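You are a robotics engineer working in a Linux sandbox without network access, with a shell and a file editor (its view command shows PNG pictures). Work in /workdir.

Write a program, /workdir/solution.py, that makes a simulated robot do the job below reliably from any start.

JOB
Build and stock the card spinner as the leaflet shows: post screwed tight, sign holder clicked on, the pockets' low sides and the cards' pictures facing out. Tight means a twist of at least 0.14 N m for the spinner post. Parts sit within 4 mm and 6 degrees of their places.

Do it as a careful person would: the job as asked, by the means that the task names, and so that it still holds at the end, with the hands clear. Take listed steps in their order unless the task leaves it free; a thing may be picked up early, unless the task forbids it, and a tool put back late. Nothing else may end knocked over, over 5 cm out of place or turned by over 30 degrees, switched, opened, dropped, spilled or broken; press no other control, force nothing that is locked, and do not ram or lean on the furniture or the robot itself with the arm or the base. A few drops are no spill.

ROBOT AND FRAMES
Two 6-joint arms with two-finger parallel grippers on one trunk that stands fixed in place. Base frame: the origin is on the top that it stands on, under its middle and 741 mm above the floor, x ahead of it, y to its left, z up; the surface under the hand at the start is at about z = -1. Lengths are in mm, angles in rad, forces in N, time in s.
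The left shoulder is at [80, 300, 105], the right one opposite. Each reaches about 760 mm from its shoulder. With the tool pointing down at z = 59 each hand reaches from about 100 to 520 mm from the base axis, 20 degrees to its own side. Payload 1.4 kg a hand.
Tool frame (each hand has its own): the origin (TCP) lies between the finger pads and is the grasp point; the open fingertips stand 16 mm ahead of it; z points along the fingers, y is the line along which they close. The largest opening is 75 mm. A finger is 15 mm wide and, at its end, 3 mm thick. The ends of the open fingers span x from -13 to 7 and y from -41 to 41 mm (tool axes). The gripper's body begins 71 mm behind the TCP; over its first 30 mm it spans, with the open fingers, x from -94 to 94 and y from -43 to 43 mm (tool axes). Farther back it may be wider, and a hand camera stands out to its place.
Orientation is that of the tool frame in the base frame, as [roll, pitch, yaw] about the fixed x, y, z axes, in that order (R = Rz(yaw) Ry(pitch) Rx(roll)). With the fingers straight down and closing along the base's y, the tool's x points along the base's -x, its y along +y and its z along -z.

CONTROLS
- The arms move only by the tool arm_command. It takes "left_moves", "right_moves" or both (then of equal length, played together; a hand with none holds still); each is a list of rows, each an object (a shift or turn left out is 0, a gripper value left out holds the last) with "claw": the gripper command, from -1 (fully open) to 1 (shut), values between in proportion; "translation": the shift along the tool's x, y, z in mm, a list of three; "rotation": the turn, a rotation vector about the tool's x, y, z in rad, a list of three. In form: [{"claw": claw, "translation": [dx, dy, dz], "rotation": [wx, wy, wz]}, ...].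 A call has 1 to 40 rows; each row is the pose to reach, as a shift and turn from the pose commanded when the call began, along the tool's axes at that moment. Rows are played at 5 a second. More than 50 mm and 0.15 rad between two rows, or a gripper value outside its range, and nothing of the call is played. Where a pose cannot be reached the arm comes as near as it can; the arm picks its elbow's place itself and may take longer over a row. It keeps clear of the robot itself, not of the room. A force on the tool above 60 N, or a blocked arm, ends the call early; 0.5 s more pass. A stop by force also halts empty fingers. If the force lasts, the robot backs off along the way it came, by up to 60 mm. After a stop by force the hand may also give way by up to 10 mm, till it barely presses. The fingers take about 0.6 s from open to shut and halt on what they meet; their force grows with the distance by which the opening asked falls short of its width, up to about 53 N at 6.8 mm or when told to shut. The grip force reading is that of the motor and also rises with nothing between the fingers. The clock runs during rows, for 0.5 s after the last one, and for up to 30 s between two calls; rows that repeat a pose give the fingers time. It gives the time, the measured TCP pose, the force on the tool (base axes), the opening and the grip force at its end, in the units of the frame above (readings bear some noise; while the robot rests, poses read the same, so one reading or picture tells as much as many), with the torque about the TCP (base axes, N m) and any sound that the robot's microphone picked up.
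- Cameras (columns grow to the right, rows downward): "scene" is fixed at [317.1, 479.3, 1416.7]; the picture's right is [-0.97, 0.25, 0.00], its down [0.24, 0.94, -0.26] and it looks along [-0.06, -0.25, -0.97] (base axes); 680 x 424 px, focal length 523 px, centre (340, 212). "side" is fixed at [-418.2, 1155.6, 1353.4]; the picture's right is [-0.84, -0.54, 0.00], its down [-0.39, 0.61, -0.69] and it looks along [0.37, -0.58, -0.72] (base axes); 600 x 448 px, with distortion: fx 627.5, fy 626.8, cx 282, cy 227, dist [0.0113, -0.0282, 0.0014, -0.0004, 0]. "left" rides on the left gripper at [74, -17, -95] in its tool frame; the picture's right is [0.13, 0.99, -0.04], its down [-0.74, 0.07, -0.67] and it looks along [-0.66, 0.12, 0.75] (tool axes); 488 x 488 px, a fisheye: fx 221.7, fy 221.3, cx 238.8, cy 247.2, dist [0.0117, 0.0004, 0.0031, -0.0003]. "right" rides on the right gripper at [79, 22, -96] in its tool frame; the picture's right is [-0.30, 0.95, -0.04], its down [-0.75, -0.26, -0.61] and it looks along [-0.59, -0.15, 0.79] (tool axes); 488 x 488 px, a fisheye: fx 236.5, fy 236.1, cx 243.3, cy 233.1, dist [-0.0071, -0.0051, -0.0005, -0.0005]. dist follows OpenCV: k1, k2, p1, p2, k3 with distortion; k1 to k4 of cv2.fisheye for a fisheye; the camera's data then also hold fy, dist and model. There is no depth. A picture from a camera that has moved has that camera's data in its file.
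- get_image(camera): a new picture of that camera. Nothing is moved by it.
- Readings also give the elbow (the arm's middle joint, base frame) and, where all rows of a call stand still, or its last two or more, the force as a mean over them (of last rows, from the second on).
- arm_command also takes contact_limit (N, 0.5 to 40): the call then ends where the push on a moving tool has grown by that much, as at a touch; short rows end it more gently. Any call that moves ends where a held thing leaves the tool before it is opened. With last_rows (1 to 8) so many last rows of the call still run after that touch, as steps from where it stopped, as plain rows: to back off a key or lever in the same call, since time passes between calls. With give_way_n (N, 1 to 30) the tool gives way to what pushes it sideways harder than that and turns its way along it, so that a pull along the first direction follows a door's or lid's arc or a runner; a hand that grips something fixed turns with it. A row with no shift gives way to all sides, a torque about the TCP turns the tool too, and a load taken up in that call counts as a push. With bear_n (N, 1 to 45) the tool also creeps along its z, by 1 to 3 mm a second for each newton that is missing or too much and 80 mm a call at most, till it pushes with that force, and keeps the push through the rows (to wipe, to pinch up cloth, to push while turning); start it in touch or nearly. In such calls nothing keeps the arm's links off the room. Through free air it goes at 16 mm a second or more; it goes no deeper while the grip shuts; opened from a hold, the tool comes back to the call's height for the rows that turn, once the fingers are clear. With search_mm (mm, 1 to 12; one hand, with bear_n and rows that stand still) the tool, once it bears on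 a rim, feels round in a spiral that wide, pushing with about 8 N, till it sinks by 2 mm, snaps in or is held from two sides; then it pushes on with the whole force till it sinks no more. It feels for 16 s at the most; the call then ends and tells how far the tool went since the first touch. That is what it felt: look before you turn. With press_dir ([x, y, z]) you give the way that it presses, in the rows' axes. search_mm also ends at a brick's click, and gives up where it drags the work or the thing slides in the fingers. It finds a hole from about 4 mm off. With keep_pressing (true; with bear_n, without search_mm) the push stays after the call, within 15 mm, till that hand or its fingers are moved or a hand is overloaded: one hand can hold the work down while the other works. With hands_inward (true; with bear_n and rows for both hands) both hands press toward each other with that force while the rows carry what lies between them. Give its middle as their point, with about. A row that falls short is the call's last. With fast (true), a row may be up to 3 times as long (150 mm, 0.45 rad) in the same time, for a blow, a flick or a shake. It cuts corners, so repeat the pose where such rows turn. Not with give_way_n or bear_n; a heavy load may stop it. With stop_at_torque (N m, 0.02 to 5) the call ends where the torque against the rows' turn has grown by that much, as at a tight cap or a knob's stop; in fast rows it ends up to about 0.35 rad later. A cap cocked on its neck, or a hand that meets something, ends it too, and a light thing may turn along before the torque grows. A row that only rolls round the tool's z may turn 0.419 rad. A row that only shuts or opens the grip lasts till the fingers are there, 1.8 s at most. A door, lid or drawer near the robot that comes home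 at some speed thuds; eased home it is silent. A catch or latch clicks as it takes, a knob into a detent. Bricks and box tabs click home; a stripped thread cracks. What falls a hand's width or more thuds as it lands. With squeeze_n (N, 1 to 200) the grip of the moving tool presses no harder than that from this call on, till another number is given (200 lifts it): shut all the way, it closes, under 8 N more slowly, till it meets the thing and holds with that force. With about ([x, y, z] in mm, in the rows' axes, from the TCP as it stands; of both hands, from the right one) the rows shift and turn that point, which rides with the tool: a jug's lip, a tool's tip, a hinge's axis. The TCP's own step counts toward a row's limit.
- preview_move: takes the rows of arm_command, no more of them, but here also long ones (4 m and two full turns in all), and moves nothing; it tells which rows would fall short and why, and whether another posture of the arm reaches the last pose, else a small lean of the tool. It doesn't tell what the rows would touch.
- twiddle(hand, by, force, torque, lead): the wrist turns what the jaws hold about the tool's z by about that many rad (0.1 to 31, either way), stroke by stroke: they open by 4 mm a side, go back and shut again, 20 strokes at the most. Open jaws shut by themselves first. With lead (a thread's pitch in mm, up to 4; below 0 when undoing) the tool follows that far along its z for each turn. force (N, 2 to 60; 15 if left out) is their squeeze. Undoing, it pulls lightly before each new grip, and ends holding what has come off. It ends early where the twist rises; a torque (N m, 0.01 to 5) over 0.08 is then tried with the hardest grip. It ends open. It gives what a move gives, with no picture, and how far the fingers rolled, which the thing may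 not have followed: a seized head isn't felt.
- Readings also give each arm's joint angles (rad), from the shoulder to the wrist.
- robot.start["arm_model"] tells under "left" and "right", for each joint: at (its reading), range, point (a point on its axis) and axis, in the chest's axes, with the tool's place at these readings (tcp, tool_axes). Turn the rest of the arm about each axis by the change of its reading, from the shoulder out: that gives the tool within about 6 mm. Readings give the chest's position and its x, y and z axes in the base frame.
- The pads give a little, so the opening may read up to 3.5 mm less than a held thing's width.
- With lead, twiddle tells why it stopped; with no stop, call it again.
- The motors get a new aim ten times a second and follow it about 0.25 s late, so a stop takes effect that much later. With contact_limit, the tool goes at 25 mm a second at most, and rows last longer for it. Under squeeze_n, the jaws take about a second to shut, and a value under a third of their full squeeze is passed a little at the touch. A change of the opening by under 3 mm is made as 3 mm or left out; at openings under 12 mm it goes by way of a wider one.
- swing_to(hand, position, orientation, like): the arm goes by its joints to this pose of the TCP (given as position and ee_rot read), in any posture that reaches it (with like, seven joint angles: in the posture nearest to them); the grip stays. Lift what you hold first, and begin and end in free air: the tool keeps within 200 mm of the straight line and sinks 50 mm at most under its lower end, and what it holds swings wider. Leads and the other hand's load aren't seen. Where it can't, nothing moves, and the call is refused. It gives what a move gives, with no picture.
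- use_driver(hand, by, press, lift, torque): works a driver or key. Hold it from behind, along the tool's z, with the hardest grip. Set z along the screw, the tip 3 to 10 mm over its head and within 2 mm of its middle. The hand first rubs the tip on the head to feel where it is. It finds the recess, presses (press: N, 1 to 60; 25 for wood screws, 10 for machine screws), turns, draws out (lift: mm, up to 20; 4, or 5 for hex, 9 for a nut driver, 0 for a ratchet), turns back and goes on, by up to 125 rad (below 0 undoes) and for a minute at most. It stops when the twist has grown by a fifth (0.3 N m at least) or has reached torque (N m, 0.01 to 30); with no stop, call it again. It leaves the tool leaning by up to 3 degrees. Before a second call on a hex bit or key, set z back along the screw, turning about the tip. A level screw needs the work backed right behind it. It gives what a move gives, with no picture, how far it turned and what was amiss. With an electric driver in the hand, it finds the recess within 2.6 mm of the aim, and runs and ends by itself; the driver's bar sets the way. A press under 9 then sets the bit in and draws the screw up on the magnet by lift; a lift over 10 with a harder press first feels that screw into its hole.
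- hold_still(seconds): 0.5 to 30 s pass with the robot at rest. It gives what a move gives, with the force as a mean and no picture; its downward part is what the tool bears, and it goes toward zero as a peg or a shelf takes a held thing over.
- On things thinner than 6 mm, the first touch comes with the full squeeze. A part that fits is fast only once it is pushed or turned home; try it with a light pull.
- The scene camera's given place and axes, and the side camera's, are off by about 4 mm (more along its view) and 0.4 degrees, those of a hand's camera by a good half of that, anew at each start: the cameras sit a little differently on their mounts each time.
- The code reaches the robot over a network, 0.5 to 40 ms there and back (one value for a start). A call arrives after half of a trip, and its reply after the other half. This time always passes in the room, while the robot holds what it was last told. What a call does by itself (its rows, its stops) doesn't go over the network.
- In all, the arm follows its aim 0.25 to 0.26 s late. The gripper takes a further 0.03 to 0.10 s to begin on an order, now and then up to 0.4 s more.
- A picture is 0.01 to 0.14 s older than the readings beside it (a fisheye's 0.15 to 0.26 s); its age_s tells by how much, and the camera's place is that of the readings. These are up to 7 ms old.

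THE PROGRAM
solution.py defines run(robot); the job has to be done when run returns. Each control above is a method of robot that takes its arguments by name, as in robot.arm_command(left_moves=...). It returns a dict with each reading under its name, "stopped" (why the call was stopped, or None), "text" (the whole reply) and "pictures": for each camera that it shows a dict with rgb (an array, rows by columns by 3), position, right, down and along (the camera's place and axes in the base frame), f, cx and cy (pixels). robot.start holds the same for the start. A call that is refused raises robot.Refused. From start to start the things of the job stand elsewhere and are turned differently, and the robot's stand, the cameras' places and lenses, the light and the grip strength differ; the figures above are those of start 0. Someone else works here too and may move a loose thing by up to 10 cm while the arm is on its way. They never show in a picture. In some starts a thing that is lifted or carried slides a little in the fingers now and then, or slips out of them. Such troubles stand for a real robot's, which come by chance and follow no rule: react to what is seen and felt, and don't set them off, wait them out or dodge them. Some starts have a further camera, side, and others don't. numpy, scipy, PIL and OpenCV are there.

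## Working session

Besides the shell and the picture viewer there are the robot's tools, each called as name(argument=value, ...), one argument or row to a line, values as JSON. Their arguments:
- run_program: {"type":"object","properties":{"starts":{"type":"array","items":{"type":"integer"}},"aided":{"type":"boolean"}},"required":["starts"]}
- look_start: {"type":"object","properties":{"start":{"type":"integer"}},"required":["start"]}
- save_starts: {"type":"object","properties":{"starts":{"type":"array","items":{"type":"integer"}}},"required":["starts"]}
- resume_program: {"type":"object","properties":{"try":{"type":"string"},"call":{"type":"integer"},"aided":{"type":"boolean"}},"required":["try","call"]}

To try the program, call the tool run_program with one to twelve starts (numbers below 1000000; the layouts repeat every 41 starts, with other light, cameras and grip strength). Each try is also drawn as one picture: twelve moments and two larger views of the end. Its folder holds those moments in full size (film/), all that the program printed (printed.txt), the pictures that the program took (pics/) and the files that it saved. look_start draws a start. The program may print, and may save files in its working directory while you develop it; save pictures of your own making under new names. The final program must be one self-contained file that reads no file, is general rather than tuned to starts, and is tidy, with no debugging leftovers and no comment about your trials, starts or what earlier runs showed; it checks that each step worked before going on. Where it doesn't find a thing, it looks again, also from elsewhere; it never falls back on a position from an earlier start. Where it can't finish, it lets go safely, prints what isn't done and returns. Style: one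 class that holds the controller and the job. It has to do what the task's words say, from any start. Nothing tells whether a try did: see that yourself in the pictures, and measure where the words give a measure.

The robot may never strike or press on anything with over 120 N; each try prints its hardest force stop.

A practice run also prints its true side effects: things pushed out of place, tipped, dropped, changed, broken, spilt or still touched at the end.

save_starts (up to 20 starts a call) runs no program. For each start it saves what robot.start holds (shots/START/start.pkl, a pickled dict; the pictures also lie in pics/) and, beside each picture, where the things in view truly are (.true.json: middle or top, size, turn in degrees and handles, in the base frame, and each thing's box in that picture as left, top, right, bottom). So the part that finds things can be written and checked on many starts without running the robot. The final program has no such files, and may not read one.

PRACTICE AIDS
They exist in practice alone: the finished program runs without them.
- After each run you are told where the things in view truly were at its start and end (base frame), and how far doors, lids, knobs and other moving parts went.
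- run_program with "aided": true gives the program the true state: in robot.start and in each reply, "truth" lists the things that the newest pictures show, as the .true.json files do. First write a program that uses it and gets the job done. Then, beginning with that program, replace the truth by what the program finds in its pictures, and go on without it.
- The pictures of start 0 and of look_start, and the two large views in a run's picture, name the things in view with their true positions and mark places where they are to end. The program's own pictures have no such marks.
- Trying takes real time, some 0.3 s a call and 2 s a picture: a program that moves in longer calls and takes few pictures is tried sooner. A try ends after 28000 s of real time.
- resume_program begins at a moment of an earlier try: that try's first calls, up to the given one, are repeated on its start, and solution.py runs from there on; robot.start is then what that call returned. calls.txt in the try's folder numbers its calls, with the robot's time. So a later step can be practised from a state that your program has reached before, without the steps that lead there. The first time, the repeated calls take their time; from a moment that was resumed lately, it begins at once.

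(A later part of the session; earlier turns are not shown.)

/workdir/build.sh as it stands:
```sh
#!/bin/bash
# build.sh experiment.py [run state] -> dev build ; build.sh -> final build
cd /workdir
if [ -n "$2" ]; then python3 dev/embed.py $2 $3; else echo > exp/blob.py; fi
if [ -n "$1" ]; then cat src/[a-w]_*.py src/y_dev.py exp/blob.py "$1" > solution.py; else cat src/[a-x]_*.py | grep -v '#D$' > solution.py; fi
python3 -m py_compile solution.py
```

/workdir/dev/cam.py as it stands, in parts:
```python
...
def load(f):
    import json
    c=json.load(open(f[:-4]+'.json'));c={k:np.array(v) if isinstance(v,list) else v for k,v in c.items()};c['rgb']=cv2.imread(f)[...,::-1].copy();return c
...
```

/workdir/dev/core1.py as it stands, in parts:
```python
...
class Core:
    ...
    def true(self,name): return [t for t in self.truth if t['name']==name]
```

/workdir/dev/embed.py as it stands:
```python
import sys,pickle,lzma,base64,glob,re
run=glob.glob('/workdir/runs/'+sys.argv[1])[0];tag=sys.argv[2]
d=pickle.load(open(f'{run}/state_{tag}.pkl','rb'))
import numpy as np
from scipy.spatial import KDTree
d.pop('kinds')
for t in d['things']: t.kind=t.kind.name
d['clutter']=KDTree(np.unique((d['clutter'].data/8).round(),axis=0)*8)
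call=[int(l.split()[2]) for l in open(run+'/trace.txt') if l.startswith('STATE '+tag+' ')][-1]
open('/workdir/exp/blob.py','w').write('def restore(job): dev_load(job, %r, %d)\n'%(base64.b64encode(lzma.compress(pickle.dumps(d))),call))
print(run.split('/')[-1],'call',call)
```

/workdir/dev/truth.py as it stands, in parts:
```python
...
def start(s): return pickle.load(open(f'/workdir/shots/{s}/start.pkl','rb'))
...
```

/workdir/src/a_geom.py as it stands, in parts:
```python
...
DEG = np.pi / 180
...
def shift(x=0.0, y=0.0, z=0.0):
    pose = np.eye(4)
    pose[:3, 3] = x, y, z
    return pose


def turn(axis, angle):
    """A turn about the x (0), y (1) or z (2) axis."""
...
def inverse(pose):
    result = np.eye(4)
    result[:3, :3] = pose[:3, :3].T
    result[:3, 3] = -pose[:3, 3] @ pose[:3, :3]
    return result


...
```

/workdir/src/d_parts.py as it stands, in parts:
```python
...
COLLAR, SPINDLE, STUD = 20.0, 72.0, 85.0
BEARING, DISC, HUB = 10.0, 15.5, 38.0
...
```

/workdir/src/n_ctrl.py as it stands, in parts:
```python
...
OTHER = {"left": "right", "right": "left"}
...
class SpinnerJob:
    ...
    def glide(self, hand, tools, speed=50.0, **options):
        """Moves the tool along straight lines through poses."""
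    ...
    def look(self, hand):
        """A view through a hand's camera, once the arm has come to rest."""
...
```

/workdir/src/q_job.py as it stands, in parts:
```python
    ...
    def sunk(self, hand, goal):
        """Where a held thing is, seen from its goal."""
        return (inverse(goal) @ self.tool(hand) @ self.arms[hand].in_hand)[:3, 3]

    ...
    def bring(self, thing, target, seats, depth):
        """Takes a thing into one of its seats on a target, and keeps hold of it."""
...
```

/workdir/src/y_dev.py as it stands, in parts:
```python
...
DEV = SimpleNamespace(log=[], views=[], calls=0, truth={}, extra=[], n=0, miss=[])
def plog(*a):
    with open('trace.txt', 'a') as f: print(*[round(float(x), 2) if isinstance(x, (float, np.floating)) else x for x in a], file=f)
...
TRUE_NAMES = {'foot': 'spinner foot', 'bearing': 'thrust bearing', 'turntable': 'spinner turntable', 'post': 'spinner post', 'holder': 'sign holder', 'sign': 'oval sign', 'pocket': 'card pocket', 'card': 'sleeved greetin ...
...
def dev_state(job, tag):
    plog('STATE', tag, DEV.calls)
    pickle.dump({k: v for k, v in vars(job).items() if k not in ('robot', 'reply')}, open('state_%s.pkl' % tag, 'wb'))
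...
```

```bash
cd /workdir; cat src/o_plan.py src/y_dev.py; cat dev/lib.py; cat exp/e5.py; ls runs | tail -5
```

```text
    # ------------------------------------------------------------------------ keeping clear

    def bodies(self, *but):
        return [(thing.kind.shape, thing.pose) for thing in self.things
                if not any(thing is other for other in but)]

    def balls(self, hand, joints, gap):
        arm = self.arms[hand]
        middles, radii = arm_balls(hand, joints + arm.error.joints + self.sag(hand, joints), gap, arm.mount)
        return apply(arm.error.root, middles), radii

    def space_of(self, hand):
        """Balls that fill an arm, now and in the postures that are reserved for it."""
        arm = self.arms[hand]
        postures = np.array([arm.aim, *arm.reserved])
        if not np.array_equal(postures, arm.space[0]):
            middles, radii = map(np.concatenate, zip(*(self.balls(hand, each, OPEN) for each in postures)))
            arm.space = postures, middles[radii > 6], radii[radii > 6]
        return arm.space[1:]

    def clearance(self, hand, joints, gap=None, load=None, touching=()):
        """The least distance from an arm, and a load (a thing and its pose in the tool's frame), to
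        all else. The fingers and the load may meet the things that they are touching."""
        arm = self.arms[hand]
        middles, radii = self.balls(hand, joints, arm.gap if gap is None else gap)
        first_finger = len(radii) - 2 * len(FINGER_BALLS)
        thing, in_hand = load or (arm.held, arm.held and arm.in_hand)
        if thing:
            pose = true_pose(hand, joints + self.sag(hand, joints), arm.error) @ in_hand
            points = apply(pose, thing.kind.shape.edges[::3, :3])
            middles, radii = np.vstack([middles, points]), np.r_[radii, np.zeros(len(points))]
        index = np.arange(len(radii))
        bulky, outer = index < first_finger, index >= LINK_BALLS
        local = apply(inverse(self.zone.pose), middles[2:])[:, :2]
        others, their_radii = self.space_of(OTHER[hand])
        own = np.vstack([middles[:4], ARM_ROOT[hand] - 30 * UP, ARM_ROOT[hand] - 70 * UP])
        gaps = [(middles[:, 2] - radii - self.floor - np.where(bulky, 25, -25))[2:],
                np.minimum(local - self.zone.low, self.zone.high - local).min(1) - radii[2:],
                norm(middles[:, :2]) - radii - 75,
                self.clutter.query(middles, distance_upper_bound=100)[0] - radii - 14,
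                (cdist(middles, others) - their_radii).min(1) - radii - 30,
                cdist(middles[outer], own).min(1) - radii[outer] - 58]
        for each in self.things:
            shape, local = each.kind.shape, apply(inverse(each.pose), middles)
            near = norm(local - shape.middle) < shape.reach + radii + 30
            if any(each is touched for touched in touching):
                near &= bulky
            if each is not thing and near.any():
                gaps.append(distance_to(shape, local[near]) - radii[near])
        self.why = int(np.argmin([each.min() for each in gaps]))  #D
        return min(each.min() for each in gaps)

    def route(self, hand, goal):
        """Postures by which an arm gets to a goal, clear of everything."""
        start = self.arms[hand].aim
        ends = [(forward(hand, joints)[:3, 3], self.clearance(hand, joints)) for joints in (start, goal)]

        def clear(a, b, margin):
            count = int(abs(a - b).max() / 0.025) + 2
            for joints in self.rng.permutation(np.linspace(a, b, count)):
                place = forward(hand, joints)[:3, 3]
                need = min([margin] + [min(room, 6) - 2 + norm(place - end) / 10 for end, room in ends])
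                if self.clearance(hand, joints) < need:
                    return False
            return True

        def escapes(joints):
            pose = forward(hand, joints)
            ways = [shift(z=up) @ pose @ shift(z=-back) for up, back in ((40, 0), (0, 50), (60, 40), (120, 0))]
            ways = [np.minimum(solve(hand, way), JOINT_HIGH) for way in ways]
            ways += [joints - [0, lift, bend, 0, 0, 0] for lift, bend in ((0.15, 0.1), (0.3, 0), (0.3, 0.25))]
            ways += [np.r_[joints[0], PARKED[1:4], joints[4:]], np.r_[joints[0], PARKED[1:]]]
            ways += list(joints + self.rng.normal(size=(8, 6)) * 0.2 - [0, 0.2, 0, 0, 0, 0])
            return [way for way in ways if joint_room(way) >= 0]

        for margin in (25, 15, 7):
            if clear(start, goal, margin):
                return [goal]
            outs, ins = ([end] + [way for way in escapes(end) if clear(end, way, margin)]
                         for end in (start, goal))
            pairs = sorted(itertools.product(outs, ins),
                           key=lambda pair: norm(np.diff([start, *pair, goal], axis=0)).sum())
            for out, back in pairs:
                if clear(out, back, margin):
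                    return [way for way in (out, back) if way is not start and way is not goal] + [goal]
        return None

    def travel(self, hand, goal, gap=None):
        """Goes to a posture by a clear route; tells whether it got there."""
        arm, postures = self.arms[hand], self.route(hand, goal)
        plog('route', hand, postures and len(postures), goal)  #D
        arm.bias = np.zeros(3)
        return bool(postures) and self.follow(hand, postures, 0.7 if arm.held else 1.0, gap=gap)

    def park(self, hand):
        """Takes an arm up and out of the way."""
        if norm(self.arms[hand].aim - PARKED) > 0.05:
            self.travel(hand, PARKED)

    # ------------------------------------------------------------------------ finding the parts

    def viewpoints(self, hand, points, distance, bodies, avoid=(), height=0.8):
        """Postures from which a hand's camera sees points, the best first: near the distance and
        the height (an angle), and from other directions than the eyes to avoid."""
        target, mount, options = np.mean(points, 0), self.arms[hand].mount, []
        lows, highs = (0.8, -np.pi, 0.2, -0.6, -0.2, -0.9), (2.4, np.pi, 1.45, 0.6, 0.25, 0.9)
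        for far, yaw, rise, pan, tilt, roll in self.rng.uniform(lows, highs, (2500, 6)):
            look = hand_pose(target, yaw, np.pi / 2 - rise) @ shift(z=-far * distance)
            tool = look @ turn(2, roll) @ turn(0, 0.6 * pan) @ turn(1, 0.22 + tilt) @ shift(*-mount[:3, 3])
            joints = self.motors(hand, tool)
            if joint_room(joints) > 0.02:
                apart = min([1.1] + [norm(unit(eye - target) + look[:3, 2]) for eye in avoid])
                options.append((abs(np.log(far)) + 0.5 * abs(rise - height) - apart, joints, look[:3, 3]))
        other = self.arms[OTHER[hand]]
        bodies = bodies + arm_bodies(OTHER[hand], [other.aim, *other.reserved][-1] + other.error.joints,
                                     other.gap, other.error.root)
        options = [(cost + 2 * hidden(points, eye, bodies).mean(), joints)
                   for cost, joints, eye in sorted(options, key=lambda option: option[0])[:250]]
        for _, joints in sorted(options, key=lambda option: option[0]):
            if self.clearance(hand, joints, OPEN) > 30:
                yield joints

    def view_of(self, hand, points, distance, bodies=(), avoid=(), height=0.8):
        """Moves a hand's camera to see points; gives a list of one view, or of none."""
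        for joints in itertools.islice(self.viewpoints(hand, points, distance, list(bodies), avoid, height), 3):
            if self.travel(hand, joints, OPEN):
                return [self.look(hand)]
        return []

    def views_around(self, hand, place, count, distance=230):
        views = []
        for _ in range(count):
            views += self.view_of(hand, place[None], distance, avoid=[view.pose[:3, 3] for view in views])
        return views

    def nearer_hand(self, place):
        return min(HANDS, key=lambda hand: norm(place - ARM_ROOT[hand]))

    def seek(self, name, views, bodies, centre=(300, 0), extent=(330, 820), growth=0.0):
        """The fit of the likeliest thing of a kind in the views, if there is one."""
        kind, best, best_score = self.kinds[name], None, 0.17
        spread = [3, 3, 5, 0, 0, 0.08 * (len(kind.yaws) * len(kind.turns) > 1), growth]
        for pose, response in likely_poses(views, kind, bodies, np.r_[centre, self.floor + 4], extent):
            for angle in kind.turns:
                found = fit(views, kind.shape, pose @ turn(2, angle), spread, bodies)
                if found.share * np.sqrt(response) > best_score and found.share > 0.3:
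                    best, best_score = found, found.share * np.sqrt(response)
        plog('seek', name, best and (best.pose[:3, 3], round(heading(best.pose) / DEG), round(float(best.share), 2)), best_score)  #D
        return best

    def discover(self, name, views, **options):
        """Adds the thing of a kind that the views show; takes further views if they show none."""
        for attempt in range(3):
            found = self.seek(name, views, self.bodies(), **options)
            if found:
                self.resize(found.growth)
                return self.add(name, found.pose)
            for hand in HANDS:
                for posture in OVERLOOKS[attempt::3]:
                    self.follow(hand, [REST, (0.7 * posture + 0.3 * REST) * MIRROR[hand]])
                    views.append(self.look(hand))
                self.follow(hand, [REST])
        raise RuntimeError(f"the {name} was not found")

    def add(self, name, pose, on=None):
        self.things.append(SimpleNamespace(kind=self.kinds[name], pose=pose, on=on))
        return self.things[-1]

    def resize(self, growth):
        if abs(growth) > 1e-4:
            self.size *= 1 + growth
            self.kinds = kit(self.size)
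            for thing in self.things:
                thing.kind = self.kinds[thing.kind.name]

    def relocate(self, thing, pose):
        """Gives a thing a new pose; what sits on it goes along."""
        for other in self.things:
            if other.on is thing:
                self.relocate(other, pose @ inverse(thing.pose) @ other.pose)
        thing.pose = pose

    def measure(self, thing, views, spread, poses=None, pivot=None):
        """The best fit of a thing in the nearest views, starting from its pose or from several."""
        views = sorted(views, key=lambda view: norm(view.pose[:3, 3] - thing.pose[:3, 3]))[:14]
        found = [fit(views, thing.kind.shape, pose, spread, self.bodies(thing), pivot)
                 for pose in poses or [thing.pose]]
        dev_fit(self, thing, views, spread, found, pivot)  #D
        return max(found, key=lambda each: each.share)

    def mark_bounds(self, cloud):
        """Notes the clutter around the parts, and the zone that the arms keep to, clear of walls."""
        cloud = cloud[cloud[:, 2] > self.floor + 28]
        for shape, pose in self.bodies():
            cloud = cloud[distance_to(shape, apply(inverse(pose), cloud)) > 22]
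        self.clutter = KDTree(cloud)
        back = inverse(self.rack.pose)
        corners = np.vstack([apply(back @ pose, shape.corners) for shape, pose in self.bodies()])[:, :2]
        arms = np.vstack([apply(back, self.balls(hand, joints, OPEN)[0][:LINK_BALLS])
                          for hand in HANDS for joints in (REST, PARKED)])[:, :2]
        self.zone = SimpleNamespace(pose=self.rack.pose,
                                    low=np.minimum(corners.min(0) - [400, 290], arms.min(0) - 95),
                                    high=np.maximum(corners.max(0) + [200, 290], arms.max(0) + 95))

    def survey(self):
        """Calibrates the arms and finds all the parts, first from afar and then from near by."""
        views = self.overlook()
        cloud = self.calibrate(views)
        self.turntable = self.discover("turntable", views, growth=0.04)
        self.foot = self.discover("foot", views)
        self.floor = self.foot.pose[2, 3]
        self.rack = self.discover("full rack", views)
        if (inverse(self.rack.pose) @ self.foot.pose)[1, 3] < 0:    # its cards stand away from the foot
            self.rack.pose = self.rack.pose @ turn(2, np.pi)
        self.post = self.discover("post", views)
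        self.mark_bounds(cloud)
        sights = [self.post.pose[:3, 3], self.foot.pose[:3, 3], apply(self.rack.pose, [0, CARD_ROW / 2, 0])]
        self.floor += 70    # till the low parts are known too
        for hand in HANDS:
            for place in sights:
                far = norm(place - ARM_ROOT[hand])
                count = 3 if hand == self.nearer_hand(place) else 2 if far < 650 else 1
                views += self.views_around(hand, place + 40 * UP, count)
            self.park(hand)
        cloud = self.calibrate(views)
        self.resize(self.measure(self.turntable, views, [3, 3, 3, 0, 0, 0.02, 0.01]).growth)
        for thing in self.things:
            thing.pose = self.measure(thing, views, [3, 3, 3, 0, 0, 0.02, 0]).pose
        self.floor = self.foot.pose[2, 3]
        self.holder, self.bearing, self.sign = (self.discover(name, views)
                                                for name in ("holder", "bearing", "sign"))
        self.take_stock(views)
        self.mark_bounds(cloud)

    def take_stock(self, views):
        """Measures each pocket and card in the rack, and which way it faces."""
        self.rack.kind = self.kinds["rack"]
        self.pockets, self.cards = (
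            [self.add(name, self.rack.pose @ shift(*self.size * np.array([x, y, RACK])), self.rack)
             for x in RACK_PLACES] for name, y in (("pocket", 0), ("card", CARD_ROW)))
        for card in self.cards * 2:
            stand = upright(card.pose[:3, 3], heading(self.rack.pose))
            leans = [stand @ turn(1, angle * DEG) for angle in (-4, 0, 4)]
            card.pose = self.measure(card, views, [1, 1, 0.3, 0, 0.02, 0.01, 0], leans).pose
        for pocket in self.pockets:
            ways = [pocket.pose, pocket.pose @ turn(2, np.pi)]
            pocket.pose = self.measure(pocket, views, [0.7, 0.7, 0.3, 0, 0, 0.01, 0], ways).pose
        for card in self.cards:
            if heading(card.pose) ** 2 < 2: card.pose = card.pose @ turn(2, np.pi)


import pickle, sys, traceback
np.set_printoptions(precision=2, suppress=True, linewidth=200)
DEV = SimpleNamespace(log=[], views=[], calls=0, truth={}, extra=[], n=0, miss=[])
def plog(*a):
    with open('trace.txt', 'a') as f: print(*[round(float(x), 2) if isinstance(x, (float, np.floating)) else x for x in a], file=f)
def dev_call(self, h, n):
    d = self.reply; a = self.arms[h]; f = sys._getframe(1); names = []
    while f and len(names) < 3:
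        if f.f_code.co_name not in ('play',): names.append(f.f_code.co_name)
        f = f.f_back
    ex = [l for l in d['text'].split('\n') if not l.startswith(('left_', 'right_', 'time_s', 'chest', 'left joints', 'right joints'))]
    tag = '<'.join(names[:2])
    if tag != 'glide<settle' or ex: plog(' ', DEV.calls, h[0], tag, n, self.tool(h)[:3, 3].round(1), 'lag', (a.read[:3, 3] - forward(h, a.aim)[:3, 3]).round(1), 'F', np.round(d[h + '_force']).astype(int), 'Tz', d[h + '_torque'][2], 'gap', d[h + '_finger_gap'], d[h + '_grip_force'], 't', d['time_s'], *ex)
    DEV.log.append((tag, h, a.aim.copy(), a.joints.copy(), {k: v for k, v in d.items() if k not in ('pictures', 'truth')}))
def dev_view(self, v):
    v.call = DEV.calls; v.truth = DEV.truth; DEV.views.append(v)
TRUE_NAMES = {'foot': 'spinner foot', 'bearing': 'thrust bearing', 'turntable': 'spinner turntable', 'post': 'spinner post', 'holder': 'sign holder', 'sign': 'oval sign', 'pocket': 'card pocket', 'card': 'sleeved greeting'}
def dev_err(kind, pose, truth=None):
    c = apply(pose, kind.shape.middle); T = [t for t in (truth or DEV.truth or []) if t['name'] == TRUE_NAMES.get(kind.name)]
    if not T: return ''
    t = min(T, key=lambda t: norm(c - t['centre']))
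    y = {'pocket': 360, 'card': 360, 'sign': 180, 'turntable': 72}.get(kind.name)
    return 'err %s' % (c - t['centre']).round(1) + (' yaw %.0f' % wrap(heading(pose) / DEG + 90 - t['yaw'], y) if y else '') + ' tilt %.1f/%s' % (lean(pose) / DEG, t['tilt'])
def dev_fit(self, thing, views, spread, found, pivot):
    b = max(found, key=lambda f: f.share)
    plog('fit', len(DEV.extra), thing.kind.name, [v.call for v in views] if len(views) < 5 else len(views), 'share', np.array([f.share for f in found]), b.count, 'd', (b.change[:6] * [1, 1, 1, 57, 57, 57]).round(1), dev_err(thing.kind, b.pose, [t for v in views[:4] for t in v.truth or []]))
    DEV.extra.append(dict(name=thing.kind.name, calls=[v.call for v in views], spread=spread, pivot=pivot, start=thing.pose, pose=b.pose, size=self.size, others=[(t.kind.name, t.pose) for t in self.things if t is not thing]))
def dev_world(job):
    T = [t for v in DEV.views[-14:] for t in v.truth or []]
    for t in job.things: plog('  world', t.kind.name, t.pose[:3, 3].round(1), round(heading(t.pose) / DEG), dev_err(t.kind, t.pose, T))
def dev_state(job, tag):
    plog('STATE', tag, DEV.calls)
    pickle.dump({k: v for k, v in vars(job).items() if k not in ('robot', 'reply')}, open('state_%s.pkl' % tag, 'wb'))
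def dev_load(job, blob, calls):
    import base64, lzma; fresh = job.arms
    vars(job).update(pickle.loads(lzma.decompress(base64.b64decode(blob)))); DEV.calls = calls
    job.kinds = kit(job.size)
    for h, a in job.arms.items(): vars(a).update({**vars(fresh[h]), **vars(a)})
    job.note(job.robot.start)
    for t in job.things: t.kind = job.kinds[t.kind]
class Spy:
    def __init__(self, robot): self.r = robot; self.start = robot.start; self.Refused = robot.Refused
    def __getattr__(self, name):
        def f(**k):
            r = getattr(self.r, name)(**k); DEV.calls += 1
            if name == 'get_image': DEV.truth = r.get('truth')
            return r
        return f
def dev_save(job):
    keep = ('hand', 'lens', 'mount', 'joints', 'stance', 'pose', 'call', 'truth')
    pickle.dump(dict(log=DEV.log, extra=DEV.extra, views=[{k: getattr(v, k) for k in keep} for v in DEV.views], err={h: a.error for h, a in job.arms.items()}), open('log.pkl', 'wb'))
def run(robot):
    job = SpinnerJob(Spy(robot))
    try: experiment(job)
    except Exception: plog(traceback.format_exc()); print(traceback.format_exc()[-400:])
    dev_save(job)
import sys,pickle,time,glob
import os
_s=''.join(open(_f).read() for _f in sorted(glob.glob('/workdir/src/[a-w]_*.py')));_p='/tmp/all_%d.py'%os.getpid();open(_p,'w').write(_s);exec(compile(_s,_p,'exec'))
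from cam import grid
np.set_printoptions(precision=2,suppress=True,linewidth=190)
def loadrun(run,calls=None,prep=True):
    run=glob.glob(f'/workdir/runs/{run}')[0]
    d=pickle.load(open(run+'/log.pkl','rb'));V=[];job=d['job']=fakejob(d)
    F=sorted((int(f.split('/')[-1].split('_')[0]),f) for f in glob.glob(run+'/pics/*.png') if 'left' in f or 'right' in f)[-len(d['views']):]
    for v,(_,f) in zip(d['views'],F):
        if calls and not calls[0]<=v['call']<=calls[1]: continue
        v=SimpleNamespace(**v);v.rgb=cv2.imread(f)[...,::-1].copy()
        if prep: prepare(v)
        v.pose0=v.pose;job.situate(v);v.tool=true_pose(v.hand,v.joints,d['err'][v.hand]);V.append(v)
    d['views']=V;d['by']={v.call:v for v in V}
    return d
def plane(v,o,a,b,w,h,res=0.2,step=10,T=np.eye(4),dots=True):
    """rectified view of the plane o + X a + Y b, Y upward in the picture"""
    X,Y=np.meshgrid(np.arange(w[0],w[1],res),np.arange(h[1],h[0],-res))
    P=np.array(o)+X[...,None]*np.array(a)+Y[...,None]*np.array(b)
    uv=project(v.lens,apply(inverse(v.pose)@T,P)).astype(np.float32)
    im=cv2.remap(v.rgb,uv[...,0],uv[...,1],cv2.INTER_LANCZOS4)
    if dots:
      for y in range(-300,300,step):
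        for x in range(-300,300,step):
            cv2.circle(im,(int((x-w[0])/res),int((h[1]-y)/res)),2 if x==y==0 else 1,(255,0,0),-1)
        if y%(2*step)==0: cv2.putText(im,str(y),(0,int((h[1]-y)/res)+4),0,.35,(255,255,0))
    return im
def side(v,o,w,h,**k):
    a=unit(np.cross(np.array(o)-v.pose[:3,3],UP));return plane(v,o,a,UP,w,h,**k)
def zoom(v,P,size,n=300,draw=(),occ=True):
    """upright pinhole view toward P, size mm across, with outlines of (shape,pose) drawn"""
    e=v.pose[:3,3];a=unit(np.array(P)-e);r=unit(np.cross(a,UP));d=np.cross(a,r);D=norm(np.array(P)-e);res=size/n
    X,Y=np.meshgrid((np.arange(n)-n/2)*res,(np.arange(n)-n/2)*res)
    uv=pixels_of(v,np.array(P)+X[...,None]*r+Y[...,None]*d).astype(np.float32);im=cv2.remap(v.rgb,uv[...,0],uv[...,1],cv2.INTER_LANCZOS4)
    for k,(s,T) in enumerate(draw):
        E=moved(T,outline(s,apply(inverse(T),e)))[:,:3]
        if occ: E=E[in_sight(v,E,list(draw))]
        E=E-e
        for x,y in zip(E@r/(E@a)*D/res+n/2,E@d/(E@a)*D/res+n/2):
            if 0<=x<n-1 and 0<=y<n-1: im[int(y):int(y)+2,int(x):int(x)+2]=[(255,0,0),(0,0,255),(255,255,0)][k%3]
    return im
def recal(V):
    c,n=calibrate(V)
    for v in V:
        prepare(v);v.tool=true_pose(v.hand,v.joints,c[v.hand]);v.pose=v.tool@nudged(v.mount,c[v.hand].mount);v.robot=gripper(v.tool,getattr(v,'gap',75))
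    return c,n

def plog(*a): print(*[round(float(x),2) if isinstance(x,(float,np.floating)) else x for x in a])
def fakejob(d,i=-1):
    job=SpinnerJob(SimpleNamespace(start=d['log'][i][4]))
    for h in HANDS: job.arms[h].error=d['err'][h]
    return job
def alltruth(V): return list({(t['name'],tuple(t['centre'])):t for v in V for t in v.truth or [] if 'centre' in t}.values())
def showfit(run,ids,size=None,n=250,cols=4,plain=True,at=None):
    run=glob.glob(f'/workdir/runs/{run}')[0].split('/')[-1];X=pickle.load(open(f'/workdir/runs/{run}/log.pkl','rb'))['extra'];ims=[]
    for i in ids:
        x=X[i];d=loadrun(run,calls=(min(x['calls']),max(x['calls'])));K=kit(x['size']);s=K[x['name']].shape
        for c in x['calls'][:2]:
            v=d['by'][c];P=apply(x['pose'],s.middle if at is None else at)
            if plain: ims.append(zoom(v,P,size or 3*s.reach,n))
            ims.append(zoom(v,P,size or 3*s.reach,n,draw=[(s,x['pose'])]+[(K[k].shape,p) for k,p in x['others'] if norm(p[:3,3]-P)<170]))
    grid(ims,cols)
def viewfix(v,V):
    """free pose correction of one view against calibrated views"""
    W=[v]+V;M=match_views(W);k=M[0]==0;M=[m[k] for m in M];C=np.array([w.pose for w in W]);x=np.zeros(6);sp=np.r_[5,5,5,.02,.02,.02]
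    for tol in np.r_[np.geomspace(.02,.0015,10),[.0015]*5]:
        C[0]=nudged(v.pose,x);m,J=sight_line_misses(C,M);w=tol/(tol**2+m**2/4);J=J[:,:6]*w[:,None];N=J.T@J+np.diag(sp**-2.);x-=np.linalg.solve(N,J.T@(w*m)+x/sp**2)
    return x,np.sqrt(np.diag(np.linalg.inv(N))),int((abs(m)<.003).sum())
def plot(x,y,xr,yr,size=(190,130),title=''):
    im=np.full((size[1],size[0],3),255,np.uint8);f=lambda a,b:(int((a-xr[0])/(xr[1]-xr[0])*size[0]),int((yr[1]-b)/(yr[1]-yr[0])*size[1]))
    cv2.line(im,f(xr[0],0),f(xr[1],0),(200,200,200));cv2.line(im,f(0,yr[0]),f(0,yr[1]),(200,200,200));cv2.rectangle(im,(0,0),(size[0]-1,size[1]-1),(0,0,0))
    for a,b in zip(x,y): cv2.circle(im,f(a,np.clip(b,*yr)),1,(0,0,200),-1)
    cv2.putText(im,title,(3,12),0,.4,(0,0,0));return im
def experiment(job):
    job.survey(); rng = np.random.default_rng(1); dev_world(job); dev_state(job, 'survey')
    P = np.array([t.pose[:3, 3] for t in job.things])
    for hand in HANDS:
        Q = []
        while len(Q) < 45:
            a = rng.uniform(-1.5, 1.5); p = ARM_ROOT[hand] * [1, 1, 0] + np.r_[(130 + 9 * len(Q) + rng.normal() * 15) * np.array([np.cos(a), np.sin(a)]), job.floor + 30 + 200 * rng.random() ** 2]
            T = hand_pose(p, rng.uniform(-3, 3), rng.uniform(-0.4, 1.0)); q = job.motors(hand, T); C = T @ job.arms[hand].mount
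            if joint_room(q) > 0.03 and (unit(P - C[:3, 3]) @ C[:3, 2] > 0.55).mean() > 0.3 and job.clearance(hand, q, OPEN) > 22: Q.append(q)
        while Q:
            q = Q.pop(int(np.argmin([abs(q - job.arms[hand].aim) @ [1, .3, .3, .3, .3, 1] for q in Q])))
            if job.travel(hand, q, OPEN): job.look(hand)
        job.park(hand)
014_start4
015_start0
015_start17
015_start4
016_start0
```

View /workdir/start0/pics/000_side.png

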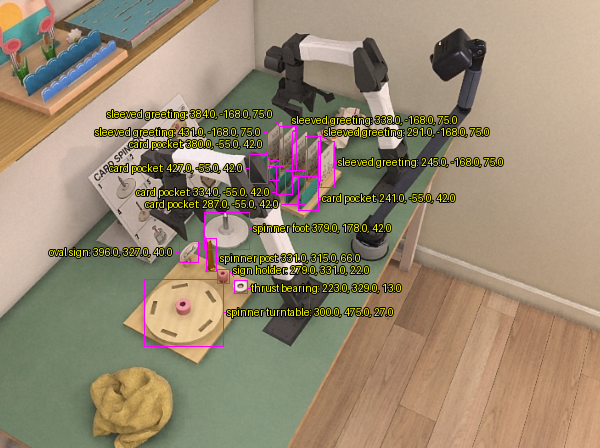

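```bash
cd /workdir; grep -n "world" runs/016_start0/trace.txt | cut -c1-130; tail -42 runs/016_start0/trace.txt | cut -c1-190; ls runs/016_start0; python3 - <<'E'
import json
for t in json.load(open('/workdir/shots/0/pics/000_scene.true.json')) if __import__('os').path.exists('/workdir/shots/0/pics/000_scene.true.json') else []: print(t)
E
```

```text
90:  world turntable [300.5 472.1   3.7] 28 err [ 0.5 -2.9 -4.4] yaw -0 tilt 0.0/0
91:  world foot [377.7 173.7  -4.3] 0 err [-1.3 -4.3 -3.6] tilt 0.0/0
92:  world rack [331.  -59.5  -5.8] 0 
93:  world post [330.9 311.8   4.3] 0 err [-0.1 -3.2 -3.7] tilt 0.0/0
94:  world holder [278.5 328.1   5.3] 0 err [-0.5 -2.9 -2.1] tilt 0.0/0
95:  world bearing [222.3 326.5   4.5] 0 err [-0.7 -2.5 -3.5] tilt 0.0/0
96:  world sign [395.3 322.8   4.9] -4 err [-0.7 -4.2 -3.5] yaw -0 tilt 0.0/0
97:  world pocket [238.9 -58.1  11.8] -1 err [-2.1 -3.1 -4.1] yaw -1 tilt 0.0/0
98:  world pocket [285.4 -59.6  12.4] 0 err [-1.6 -4.6 -3.4] yaw -0 tilt 0.0/0
99:  world pocket [331.8 -59.9  12.2] 0 err [-2.2 -4.9 -3.7] yaw -0 tilt 0.0/0
100:  world pocket [378.9 -60.3  11.6] -1 err [-1.1 -5.3 -4.3] yaw -0 tilt 0.0/0
101:  world pocket [425.  -60.4  11.3] 0 err [-2.  -5.4 -4.6] yaw -0 tilt 0.0/0
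102:  world card [ 237.3 -172.5   13. ] -180 err [-3.2 -4.6 -2.2] yaw 0 tilt 4.3/4
103:  world card [ 283.4 -171.8   13. ] 179 err [-2.7 -3.8 -2.1] yaw -1 tilt 4.6/4
104:  world card [ 330.4 -172.1   12.5] 179 err [-3.  -4.1 -2.6] yaw -1 tilt 4.5/4
105:  world card [ 377.  -172.5   12.1] 180 err [-2.4 -4.5 -3. ] yaw -0 tilt 4.4/4
106:  world card [ 423.8 -173.    11.1] 179 err [-2.7 -5.  -4. ] yaw -1 tilt 4.4/4
  165 l follow<travel 22 [371.  174.6 126. ] lag [-4.1  2.  -1.1] F [ 1 -1 -5] Tz 0.01 gap 36.0 53.1 t 281.3
spinner [0.57]
   moved [ 0.14 -0.38 -0.02  0.    0.   -0.  ] 311 err [-3.  -5.2 -3.8] tilt 0.0/0
fit 28 foot [167] share [0.] 0 d [0. 0. 0. 0. 0. 0.] err [-3.  -5.2 -3.8] tilt 0.0/0
fit 29 foot [169] share [0.63] 239 d [ 0.1 -0.1 -0.   0.   0.  -0. ] err [-3.  -5.3 -3.8] tilt 0.0/0
fit 30 turntable [167, 169] share [0.61] 639 d [-0.   0.1 -1.  -0.5 -0.3 -0.2] err [-0.3 -3.9 -5.4] yaw 0 tilt 1.0/0
   settle [ 4.  -0.9  1.6] [-0.9  2.2 -1. ] [0.8 0.5 3.7] [1.  0.3 1.2] [-0.7  0.2 -1.2] [-0.5  0.1 -0.3] bias [3.7 1.4 3.3]
spinner [0.57]
   moved [ 0.07 -0.01 -0.03 -0.    0.   -0.  ] 307 err [-2.9 -5.2 -3.8] tilt 0.0/0
fit 31 foot [178] share [0.] 0 d [0. 0. 0. 0. 0. 0.] err [-2.9 -5.2 -3.8] tilt 0.0/0
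fit 32 foot [180] share [0.64] 235 d [ 0.1 -0.1 -0.  -0.   0.  -0. ] err [-2.9 -5.3 -3.8] tilt 0.0/0
fit 33 turntable [178, 180] share [0.61] 648 d [-0.2  0.3  0.2 -0.1  0.1  0. ] err [ 0.4 -4.8 -5.2] yaw -0 tilt 1.0/0
   settle [ 0.2 -0.4  1.3] [ 0.1 -0.4 -1.5] [-0.2 -0.1 -1.5] [ 0.2 -0.4  0.3] bias [3.8 0.6 2.5]
spinner [0.58]
   moved [ 0.06 -0.03 -0.04 -0.    0.   -0.  ] 306 err [-2.9 -5.3 -3.9] tilt 0.0/0
fit 34 foot [186] share [0.] 0 d [0. 0. 0. 0. 0. 0.] err [-2.9 -5.3 -3.9] tilt 0.0/0
fit 35 foot [188] share [0.64] 235 d [ 0. -0.  0. -0.  0. -0.] err [-2.8 -5.3 -3.9] tilt 0.0/0
fit 36 turntable [186, 188] share [0.61] 643 d [ 0.  -0.4 -0.1  0.   0.  -0. ] err [-0.  -4.5 -5.4] yaw 0 tilt 1.1/1
   settle [-0.1 -0.2  0.3] bias [3.8 0.6 2.5]
  190 l glide<lower 6 [375.6 172.5 109. ] lag [-3.9 -0.2 -2.7] F [ 1 -1 -6] Tz -0.04 gap 36.0 53.0 t 305.7
    sunk [ 0.56 -0.14 47.99] aim 48.24
  191 l glide<lower 6 [376.6 172.2 101.8] lag [-2.7 -0.3  2.3] F [ 0  0 -6] Tz 0.03 gap 36.0 53.0 t 307.4
    sunk [-0.66 -0.81 40.85] aim 35.99
  192 l glide<lower 16 [377.2 172.2  89. ] lag [-2.   0.2 -3.3] F [-1  0 -7] Tz 0.04 gap 36.0 53.3 t 311.1
    sunk [-0.96 -1.29 28.03] aim 28.85
  193 l glide<lower 6 [377.4 171.9  77.5] lag [-1.7  0.  -2. ] F [ 0 -1 -6] Tz 0.0 gap 36.0 52.9 t 312.9
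    sunk [-1.28 -1.21 16.52] aim 16.03
  194 l glide<lower 5 [376.8 172.3  67.2] lag [-2.8 -0.7 -0.8] F [ 0  2 -7] Tz -0.01 gap 36.0 52.9 t 314.4
    sunk [-0.61 -1.    6.24] aim 4.52
  195 l glide<lower 4 [376.9 172.2  59.6] lag [-2.6 -0.7 -0.9] F [ 1  1 -6] Tz -0.01 gap 36.0 53.6 t 315.7
    sunk [-0.77 -1.03 -1.35] aim -3
  196 l move_fingers<let_go 4 [377.8 172.2  60. ] lag [-1.6 -0.5 -0.5] F [ 0 -1  0] Tz 0.0 gap 54.0 0.0 t 317.0
  197 l glide<let_go 6 [378.8 172.7  90.1] lag [-0.5  0.1 -5.4] F [0 0 0] Tz -0.01 gap 54.0 0.1 t 318.7
route left 1 [ 0.   -0.55 -0.05  1.4   0.    0.  ]
  202 l follow<travel 22 [245.3 297.  320.6] lag [ 2.3  1.  -2.3] F [1 0 0] Tz 0.01 gap 54.0 0.1 t 325.8
route right 1 [ 0.   -0.55 -0.05  1.4   0.    0.  ]
  203 r follow<travel 17 [ 240.9 -307.9  321.1] lag [ 1.4  0.1 -0.4] F [ 1 -2  0] Tz 0.03 gap 75.0 0.1 t 329.8
route left 1 [ 0.48 -0.52  1.19  0.12  0.15 -0.7 ]
  204 l follow<travel 11 [296.2 420.5  40.2] lag [ 2.   0.5 -0.6] F [0 1 1] Tz -0.05 gap 75.0 0.1 t 332.9
route left 1 [ 0.   -0.55 -0.05  1.4   0.    0.  ]
  207 l follow<travel 11 [242.6 296.7 321.5] lag [-0.4 -0.2 -1.5] F [-1 -2  2] Tz 0.07 gap 75.0 0.0 t 336.9
STATE turntable 207
calls.txt
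film
film.png
log.pkl
pics
printed.txt
solution.py
state_survey.pkl
state_turntable.pkl
trace.txt
time_s
things
```

```bash
cd /workdir; cat src/c_fit.py | sed -n 1,125p; sed -n 1,150p src/a_geom.py
```

```text
# ---------------------------------------------------------------------------- fitting

def pixels_of(view, points):
    return project(view.lens, apply(inverse(view.pose), points))


def sample(image, pixels):
    """The image's values at an array of pixels."""
    flat = pixels.reshape(-1, 2).astype(np.float32)
    rows = np.resize(flat, (len(flat) // 512 + 1, 512, 2))
    values = cv2.remap(image, rows, None, cv2.INTER_LINEAR)
    return values.reshape(-1, *image.shape[2:])[:len(flat)].reshape(pixels.shape[:-1] + image.shape[2:])


def prepare(view):
    """Adds to a view the tones that edges are sought in, and where it shows anything."""
    view.tones = cv2.GaussianBlur(np.log(view.rgb.astype(np.float32) + 30), (0, 0), 0.6)
    rows, columns = np.indices(view.rgb.shape[:2])
    off_centre = norm(np.dstack([columns, rows]) - view.lens.centre)
    lit = np.percentile(off_centre[cv2.medianBlur(view.rgb, 5).max(2) > 25], 99.9) - 9
    view.shown = cv2.erode(np.float32(off_centre < lit), np.ones((7, 7)), borderValue=0)
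    return view


def in_sight(view, points, bodies):
    seen = sample(view.shown, pixels_of(view, points)) > 0.5
    seen[seen] = ~hidden(points[seen], view.pose[:3, 3], view.robot + bodies)
    return seen


def distinct_edges(view, shape, pose, bodies):
    """The visible outline of a posed shape, less the creases that blur into its silhouette."""
    eye = view.pose[:3, 3]
    edges = moved(pose, outline(shape, apply(inverse(pose), eye)))
    edges = edges[in_sight(view, edges[:, :3], bodies + [(shape, pose)])]
    sights = edges[:, :3] - eye
    across = unit(np.cross(sights, edges[:, 3:]))

    def flanked(by):
        return np.all([hidden(eye + 2 * (sights + side * by * across), eye, [(shape, pose)])
                       for side in (-1, 1)], 0)

    return edges[~flanked(0.3) | flanked(2.2 * norm(sights)[:, None] / view.lens.focal[0])]


def find_edges(view, shape, pose, bodies, span):
    """The picture's strongest edges within a span (mm) across the outline of a posed shape.

    For each point of the outline it gives the point, its shift in the picture per mm that it
    moves, and the edges' offsets (pixels) and strengths."""
    edges = distinct_edges(view, shape, pose, bodies)
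    pixels = pixels_of(view, edges[:, :3])
    slopes = pixels_of(view, edges[:, None, :3] + np.eye(3)) - pixels[:, None]
    along = unit(np.einsum("ni,nij->nj", edges[:, 3:], slopes))
    across = along[:, ::-1] * [1, -1]
    slopes = np.einsum("nij,nj->ni", slopes, across)
    reach = min(3 + np.ceil(span * norm(slopes).max(initial=0)), 30)
    steps = np.arange(-reach - 1, reach + 1.1, 0.5)
    lines = pixels[:, None] + steps[:, None] * across[:, None]
    tones = sum(sample(view.tones, lines + side * along[:, None]) for side in (-1, 0, 1)) / 3
    change = tones[:, 2:] - tones[:, :-2]
    grey = change.mean(2)
    change = np.hypot(grey, 1.5 * norm(change - grey[..., None]))
    before, at, after = change[:, :-2], change[:, 1:-1], change[:, 2:]
    peaks = at * (at > before) * (at >= after) * (sample(view.shown, lines[:, 2:-2]) > 0.5)
    offsets = steps[2:-2] + np.clip(0.25 * (after - before) / (2 * at - before - after + 1e-9), -1, 1)
    strengths = peaks ** 2 / (peaks ** 2 + 0.035 ** 2)
    best = np.argsort(-strengths * (1 - 0.3 * abs(offsets) / reach), axis=1)[:, :5]
    return (edges[:, :3], slopes, np.take_along_axis(offsets, best, 1),
            np.take_along_axis(strengths, best, 1))


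def fit(views, shape, pose, spread, bodies=(), pivot=None):
    """Moves a shape onto its edges in the views.

    The spread tells how far it may shift and turn, in the frame of the pivot (its own, if none is
    given), and grow. The result holds the pose, the growth, the share of the outline that lies on
    edges, and the doubt that is left in each of the seven."""
    spread, total, rng = np.maximum(spread, 1e-6), np.zeros(7), np.random.default_rng(0)
    start, bodies = pose if pivot is None else pivot, list(bodies)
    axes, local = start[:3, :3], inverse(start) @ pose
    span = 2 * (spread[:3].max() + spread[3:].max() * shape.reach / 2)
    for width in (1.0, 0.4, 0.15, 0.0, 0.0):
        found = [find_edges(view, shape, pose, bodies, width * span + abs(total[6]) * shape.reach)
                 for view in views]
        points, slopes, offsets, strengths = map(np.concatenate, zip(*found))
        levers, slopes = (points - apply(start, total[:3])) @ axes, slopes @ axes
        jacobian = np.hstack([slopes, np.cross(levers, slopes), (levers * slopes).sum(1)[:, None]])
        offsets = offsets - jacobian[:, 6:] * total[6]
        blur = np.maximum(0.8, 0.3 * width * norm(jacobian * spread))[:, None]
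        step = np.zeros(7)
        if width:
            some = rng.permutation(len(points))[:500]
            tries = np.vstack([step, rng.normal(size=(500, 7)) * spread * width])
            misses = ((tries @ jacobian[some].T)[..., None] - offsets[some]) / blur[some]
            scores = (strengths[some] / (1 + misses ** 2)).max(2).sum(1)
            step = tries[np.argmax(scores * (1 - 0.004 * norm((total + tries) / spread) ** 2))]
        for tolerance in np.geomspace(1.3, 0.7, 6):
            misses = offsets - (jacobian @ step)[:, None]
            weights = strengths * np.exp(-0.5 * (misses / (tolerance * blur)) ** 2)
            share = weights.max(1).sum() / (len(points) + 1)
            weights *= strengths / (weights.sum(1)[:, None] + 0.15) / (2 * blur) ** 2
            normal = jacobian.T * weights.sum(1) @ jacobian + np.diag(spread ** -2)
            step = step + np.linalg.solve(normal, jacobian.T @ (weights * misses).sum(1)
                                          - (total + step) / spread ** 2)
        total = total + step
        pose = start @ to_pose(total) @ local
    return SimpleNamespace(pose=pose, growth=total[6], share=share, count=len(points), change=total,
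                           doubt=np.sqrt(np.diag(np.linalg.inv(normal))))


# ---------------------------------------------------------------------------- finding

def ramp(values, zero, one):
    return np.clip((values - zero) / (one - zero), 0, 1)


def colour_map(view, colour):
    """How well each pixel has a colour, with the hand's own dark grey fingers as the standard."""
    rgb = cv2.GaussianBlur(view.rgb.astype(np.float32), (0, 0), 0.8) + 2
    tones = np.log(rgb / sample(rgb, view.finger_pixels).mean(0))
    light, red, blue = tones.mean(2), tones[..., 0] - tones[..., 1], tones[..., 2] - tones[..., 1]
    if colour == "pink":
"""Builds and stocks a card spinner with two soft arms and their hand cameras.

Lengths are in mm and angles in rad; a pose is a 4 x 4 matrix in the base frame.
"""
import itertools
from types import SimpleNamespace

import cv2
import numpy as np
from scipy.sparse import csr_matrix
from scipy.spatial import ConvexHull, KDTree
from scipy.spatial.distance import cdist
from scipy.spatial.transform import Rotation

DEG = np.pi / 180
HANDS = ("left", "right")
UP = np.array([0.0, 0.0, 1.0])


# ---------------------------------------------------------------------------- poses

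def shift(x=0.0, y=0.0, z=0.0):
    pose = np.eye(4)
    pose[:3, 3] = x, y, z
    return pose


def turn(axis, angle):
    """A turn about the x (0), y (1) or z (2) axis."""
    i, j = (axis + 1) % 3, (axis + 2) % 3
    pose = np.eye(4)
    pose[i, i] = pose[j, j] = np.cos(angle)
    pose[j, i] = np.sin(angle)
    pose[i, j] = -pose[j, i]
    return pose


def to_pose(vector):
    """The pose for a shift and a rotation vector, six numbers in all."""
    pose = shift(*vector[:3])
    pose[:3, :3] = cv2.Rodrigues(np.array(vector[3:6], float))[0]
    return pose


def to_vector(pose):
    return np.r_[pose[:3, 3], Rotation.from_matrix(pose[:3, :3]).as_rotvec()]


def inverse(pose):
    result = np.eye(4)
    result[:3, :3] = pose[:3, :3].T
    result[:3, 3] = -pose[:3, 3] @ pose[:3, :3]
    return result


def apply(pose, points):
    return np.asarray(points, float) @ pose[:3, :3].T + pose[:3, 3]


def difference(goal, pose):
    """The shift and turn, in base axes, that take pose to goal."""
    return np.r_[goal[:3, 3] - pose[:3, 3], to_vector(goal @ inverse(pose))[3:]]


def nudged(pose, vector):
    """The pose shifted, and turned about its own origin, along the base axes."""
    result = to_pose(np.r_[0, 0, 0, vector[3:6]]) @ pose
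    result[:3, 3] = pose[:3, 3] + vector[:3]
    return result


def heading(pose):
    return np.arctan2(pose[1, 0], pose[0, 0])


def lean(pose):
    return np.arccos(np.clip(pose[2, 2], -1, 1))


def upright(place, yaw=0.0):
    return shift(*place) @ turn(2, yaw)


def hand_pose(place, yaw, pitch):
    """A tool pose whose fingers point down, and by the pitch toward the yaw's direction."""
    return upright(place, yaw) @ turn(1, np.pi - pitch)


def wrap(angle, period=2 * np.pi):
    return (angle + period / 2) % period - period / 2


def norm(vectors):
    return np.linalg.norm(vectors, axis=-1)


def unit(vectors):
    return vectors / (norm(vectors)[..., None] + 1e-12)


def eased(rows):
    """The parts of a way that are done after each row, at a speed that would take so many rows."""
    speeds = np.r_[0.4, 0.8, np.ones(int(rows) - 1), 0.6, 0.2] if rows >= 1.3 else np.array([0.7, 0.3])
    return speeds.cumsum() / speeds.sum()


# ---------------------------------------------------------------------------- arms

ARM_ROOT = {"left": np.array([60.0, 300.0, 105.0]), "right": np.array([60.0, -300.0, 105.0])}
SHOULDER, UPPER_ARM, FOREARM, WRIST = 20.0, 264.0, (245.0, 60.0), 74.0
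LINKS = [(2, shift(SHOULDER)), (1, shift(z=UPPER_ARM)), (1, shift(FOREARM[0], 0, FOREARM[1])),
         (1, shift(WRIST)), (2, shift()), (0, turn(1, np.pi / 2) @ shift(44.0, 0, 166.3))]
JOINT_LOW = np.array([-2.0, -1.3, -1.3, -1.5, -1.35, -2.04])
JOINT_HIGH = np.array([2.0, 2.0, 1.45, 1.52, 1.35, 2.04])
LINK_MASS = np.array([0.0, 1.47, 0.98, 0.47, 0.4, 0.7])
JOINT_SAG = np.array([0.05, 0.045, 0.06, 0.27, 0.83, 0.3]) * DEG    # per N m, unseen by the motors
FIRST_JOINT_PLAY = 0.13 * DEG
STIFFNESS = np.array([80.0, 80.0, 80.0, 10.0, 10.0, 10.0])    # N m per rad
HOME = np.array([0.0, 0.45, -0.3, 1.42, 0.0, 0.0])


def chain(hand, joints):
    """The joints' places and axes, and the tool's pose."""
    pose, places, axes = shift(*ARM_ROOT[hand]), [], []
    for (axis, link), angle in zip(LINKS, joints):
        places.append(pose[:3, 3])
        axes.append(pose[:3, axis])
        pose = pose @ turn(axis, angle) @ link
    return np.array(places), np.array(axes), pose


def forward(hand, joints):
    return chain(hand, joints)[2]


def solve(hand, pose):
    """The joint angles for a tool pose; they are NaN beyond the arm's length."""
    wrist = pose @ inverse(LINKS[5][1])
    x, y, z = wrist[:3, 3] - ARM_ROOT[hand]
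    swing = np.arctan2(y, x)
    axes = turn(2, -swing) @ wrist
    pitch = np.arctan2(-axes[2, 0], axes[0, 0])
    out, up = np.hypot(x, y) - SHOULDER - WRIST * np.cos(pitch), z + WRIST * np.sin(pitch)
    span = np.hypot(out, up)
    cosine = (UPPER_ARM ** 2 + span ** 2 - np.hypot(*FOREARM) ** 2) / (2 * UPPER_ARM * span)
    if cosine > 0.99:
        return np.full(6, np.nan)
    upper = np.arctan2(out, up) - np.arccos(cosine)
    fore = (np.arctan2(UPPER_ARM * np.cos(upper) - up, out - UPPER_ARM * np.sin(upper))
            + np.arctan2(FOREARM[1], FOREARM[0]))
```

```bash
cd /workdir; cat >> src/y_dev.py <<'E'
def tr(name):
    return [(t['centre'], t['yaw'], t['tilt']) for t in DEV.truth or [] if t['name'] == TRUE_NAMES[name]]
def peek(job, *names):
    job.robot.get_image(camera='side' if 'side' in job.robot.start.get('pictures', {}) else 'scene')
    plog('TRUE', *[(n, tr(n)) for n in names])
E
cat > exp/e6.py <<'E'
def experiment(job):
    restore(job); z = job.size
    job.robot.get_image(camera='scene'); plog([t for t in DEV.truth if 'spinner' in t['name'] or 'sign' in t['name']])
    seats = [shift(z=z * (SPINDLE - COLLAR - BEARING)) @ turn(2, a * DEG) for a in range(0, 360, 15)]
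    def lower(hand, goal, depth, entry):
        grip = inverse(job.arms[hand].in_hand)
        dev_state(job, 'hover')
        for aim in (depth, depth - 4, depth - 8, depth - 12, -4):
            job.glide(hand, [goal @ shift(z=aim) @ grip], 20); plog('sunk', job.sunk(hand, goal), aim)
            job.look(OTHER[hand]); plog(tr('post'), tr('foot'))
        return True
    job.lower = lower
    hand = job.bring(job.post, job.turntable, seats, z * (STUD - SPINDLE))
    dev_state(job, 'placed')
E
./build.sh exp/e6.py 016_start0 turntable
```

```text
016_start0 call 207
```

resume_program(
  try="016_start0",
  call=207,
  aided=true,
)

```text
start 0: the program ran to its end; ended at 380 s after 34 calls; force stops 0; side effects: sp post is still touched; picture: runs/017_start0/film.png
truly, at the start (base frame, mm): thrust bearing middle [223.0, 329.0, 13.0], turned -27.0 degrees; spinner turntable middle [300.0, 475.0, 27.0], turned 118.0 degrees; oval sign middle [396.0, 327.0, 40.0], turned 86.0 degrees; card pocket middle [241.0, -55.0, 42.0], turned 90.0 degrees; sleeved greeting middle [245.0, -168.0, 75.0], turned -90.0 degrees; card pocket middle [287.0, -55.0, 42.0], turned 90.0 degrees; sleeved greeting middle [291.0, -168.0, 75.0], turned -90.0 degrees; card pocket middle [334.0, -55.0, 42.0], turned 90.0 degrees; sleeved greeting middle [338.0, -168.0, 75.0], turned -90.0 degrees; card pocket middle [380.0, -55.0, 42.0], turned 89.0 degrees; sleeved greeting middle [384.0, -168.0, 75.0], turned -90.0 degrees; card pocket middle [427.0, -55.0, 42.0], turned 90.0 degrees; sleeved greeting middle [431.0, -168.0, 75.0], turned -90.0 degrees; spinner post middle [331.0, 315.0, 66.0], turned 41.0 degrees; sign holder middle [279.0, 331.0, 22.0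], turned 70.0 degrees; spinner foot middle [379.0, 178.0, 42.0], turned -99.0 degrees
truly, at the end (base frame, mm): thrust bearing middle [379.0, 178.0, 25.0], turned -57.0 degrees; spinner turntable middle [379.0, 178.0, 48.0], turned -135.0 degrees; oval sign middle [395.0, 326.0, 40.0], turned 86.0 degrees; card pocket middle [241.0, -55.0, 42.0], turned 90.0 degrees; sleeved greeting middle [245.0, -168.0, 75.0], turned -90.0 degrees; card pocket middle [287.0, -55.0, 42.0], turned 90.0 degrees; sleeved greeting middle [291.0, -168.0, 75.0], turned -90.0 degrees; card pocket middle [334.0, -55.0, 42.0], turned 90.0 degrees; sleeved greeting middle [338.0, -168.0, 75.0], turned -90.0 degrees; card pocket middle [380.0, -55.0, 42.0], turned 89.0 degrees; sleeved greeting middle [384.0, -168.0, 75.0], turned -90.0 degrees; card pocket middle [427.0, -55.0, 42.0], turned 90.0 degrees; sleeved greeting middle [431.0, -168.0, 75.0], turned -90.0 degrees; spinner post middle [379.0, 178.0, 147.0], turned 26.0 degrees; sign holder middle [278.0, 331.0, 22.0], turned 70.0 degrees; spinner foot middle [379.0, 178.0, 42.0], turned -99.0 degrees
_state(job, 'hover')
    ~~~~~~~~~^^^^^^^^^^^^^^
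  File "solution.py", line 1391, in dev_state
    pickle.dump({k: v for k, v in vars(job).items() if k not in ('robot', 'reply')}, open('state_%s.pkl' % tag, 'wb'))
    ~~~~~~~~~~~^^^^^^^^^^^^^^^^^^^^^^^^^^^^^^^^^^^^^^^^^^^^^^^^^^^^^^^^^^^^^^^^^^^^^^^^^^^^^^^^^^^^^^^^^^^^^^^^^^^^^^^
AttributeError: Can't get local object 'experiment.<locals>.lower'
```

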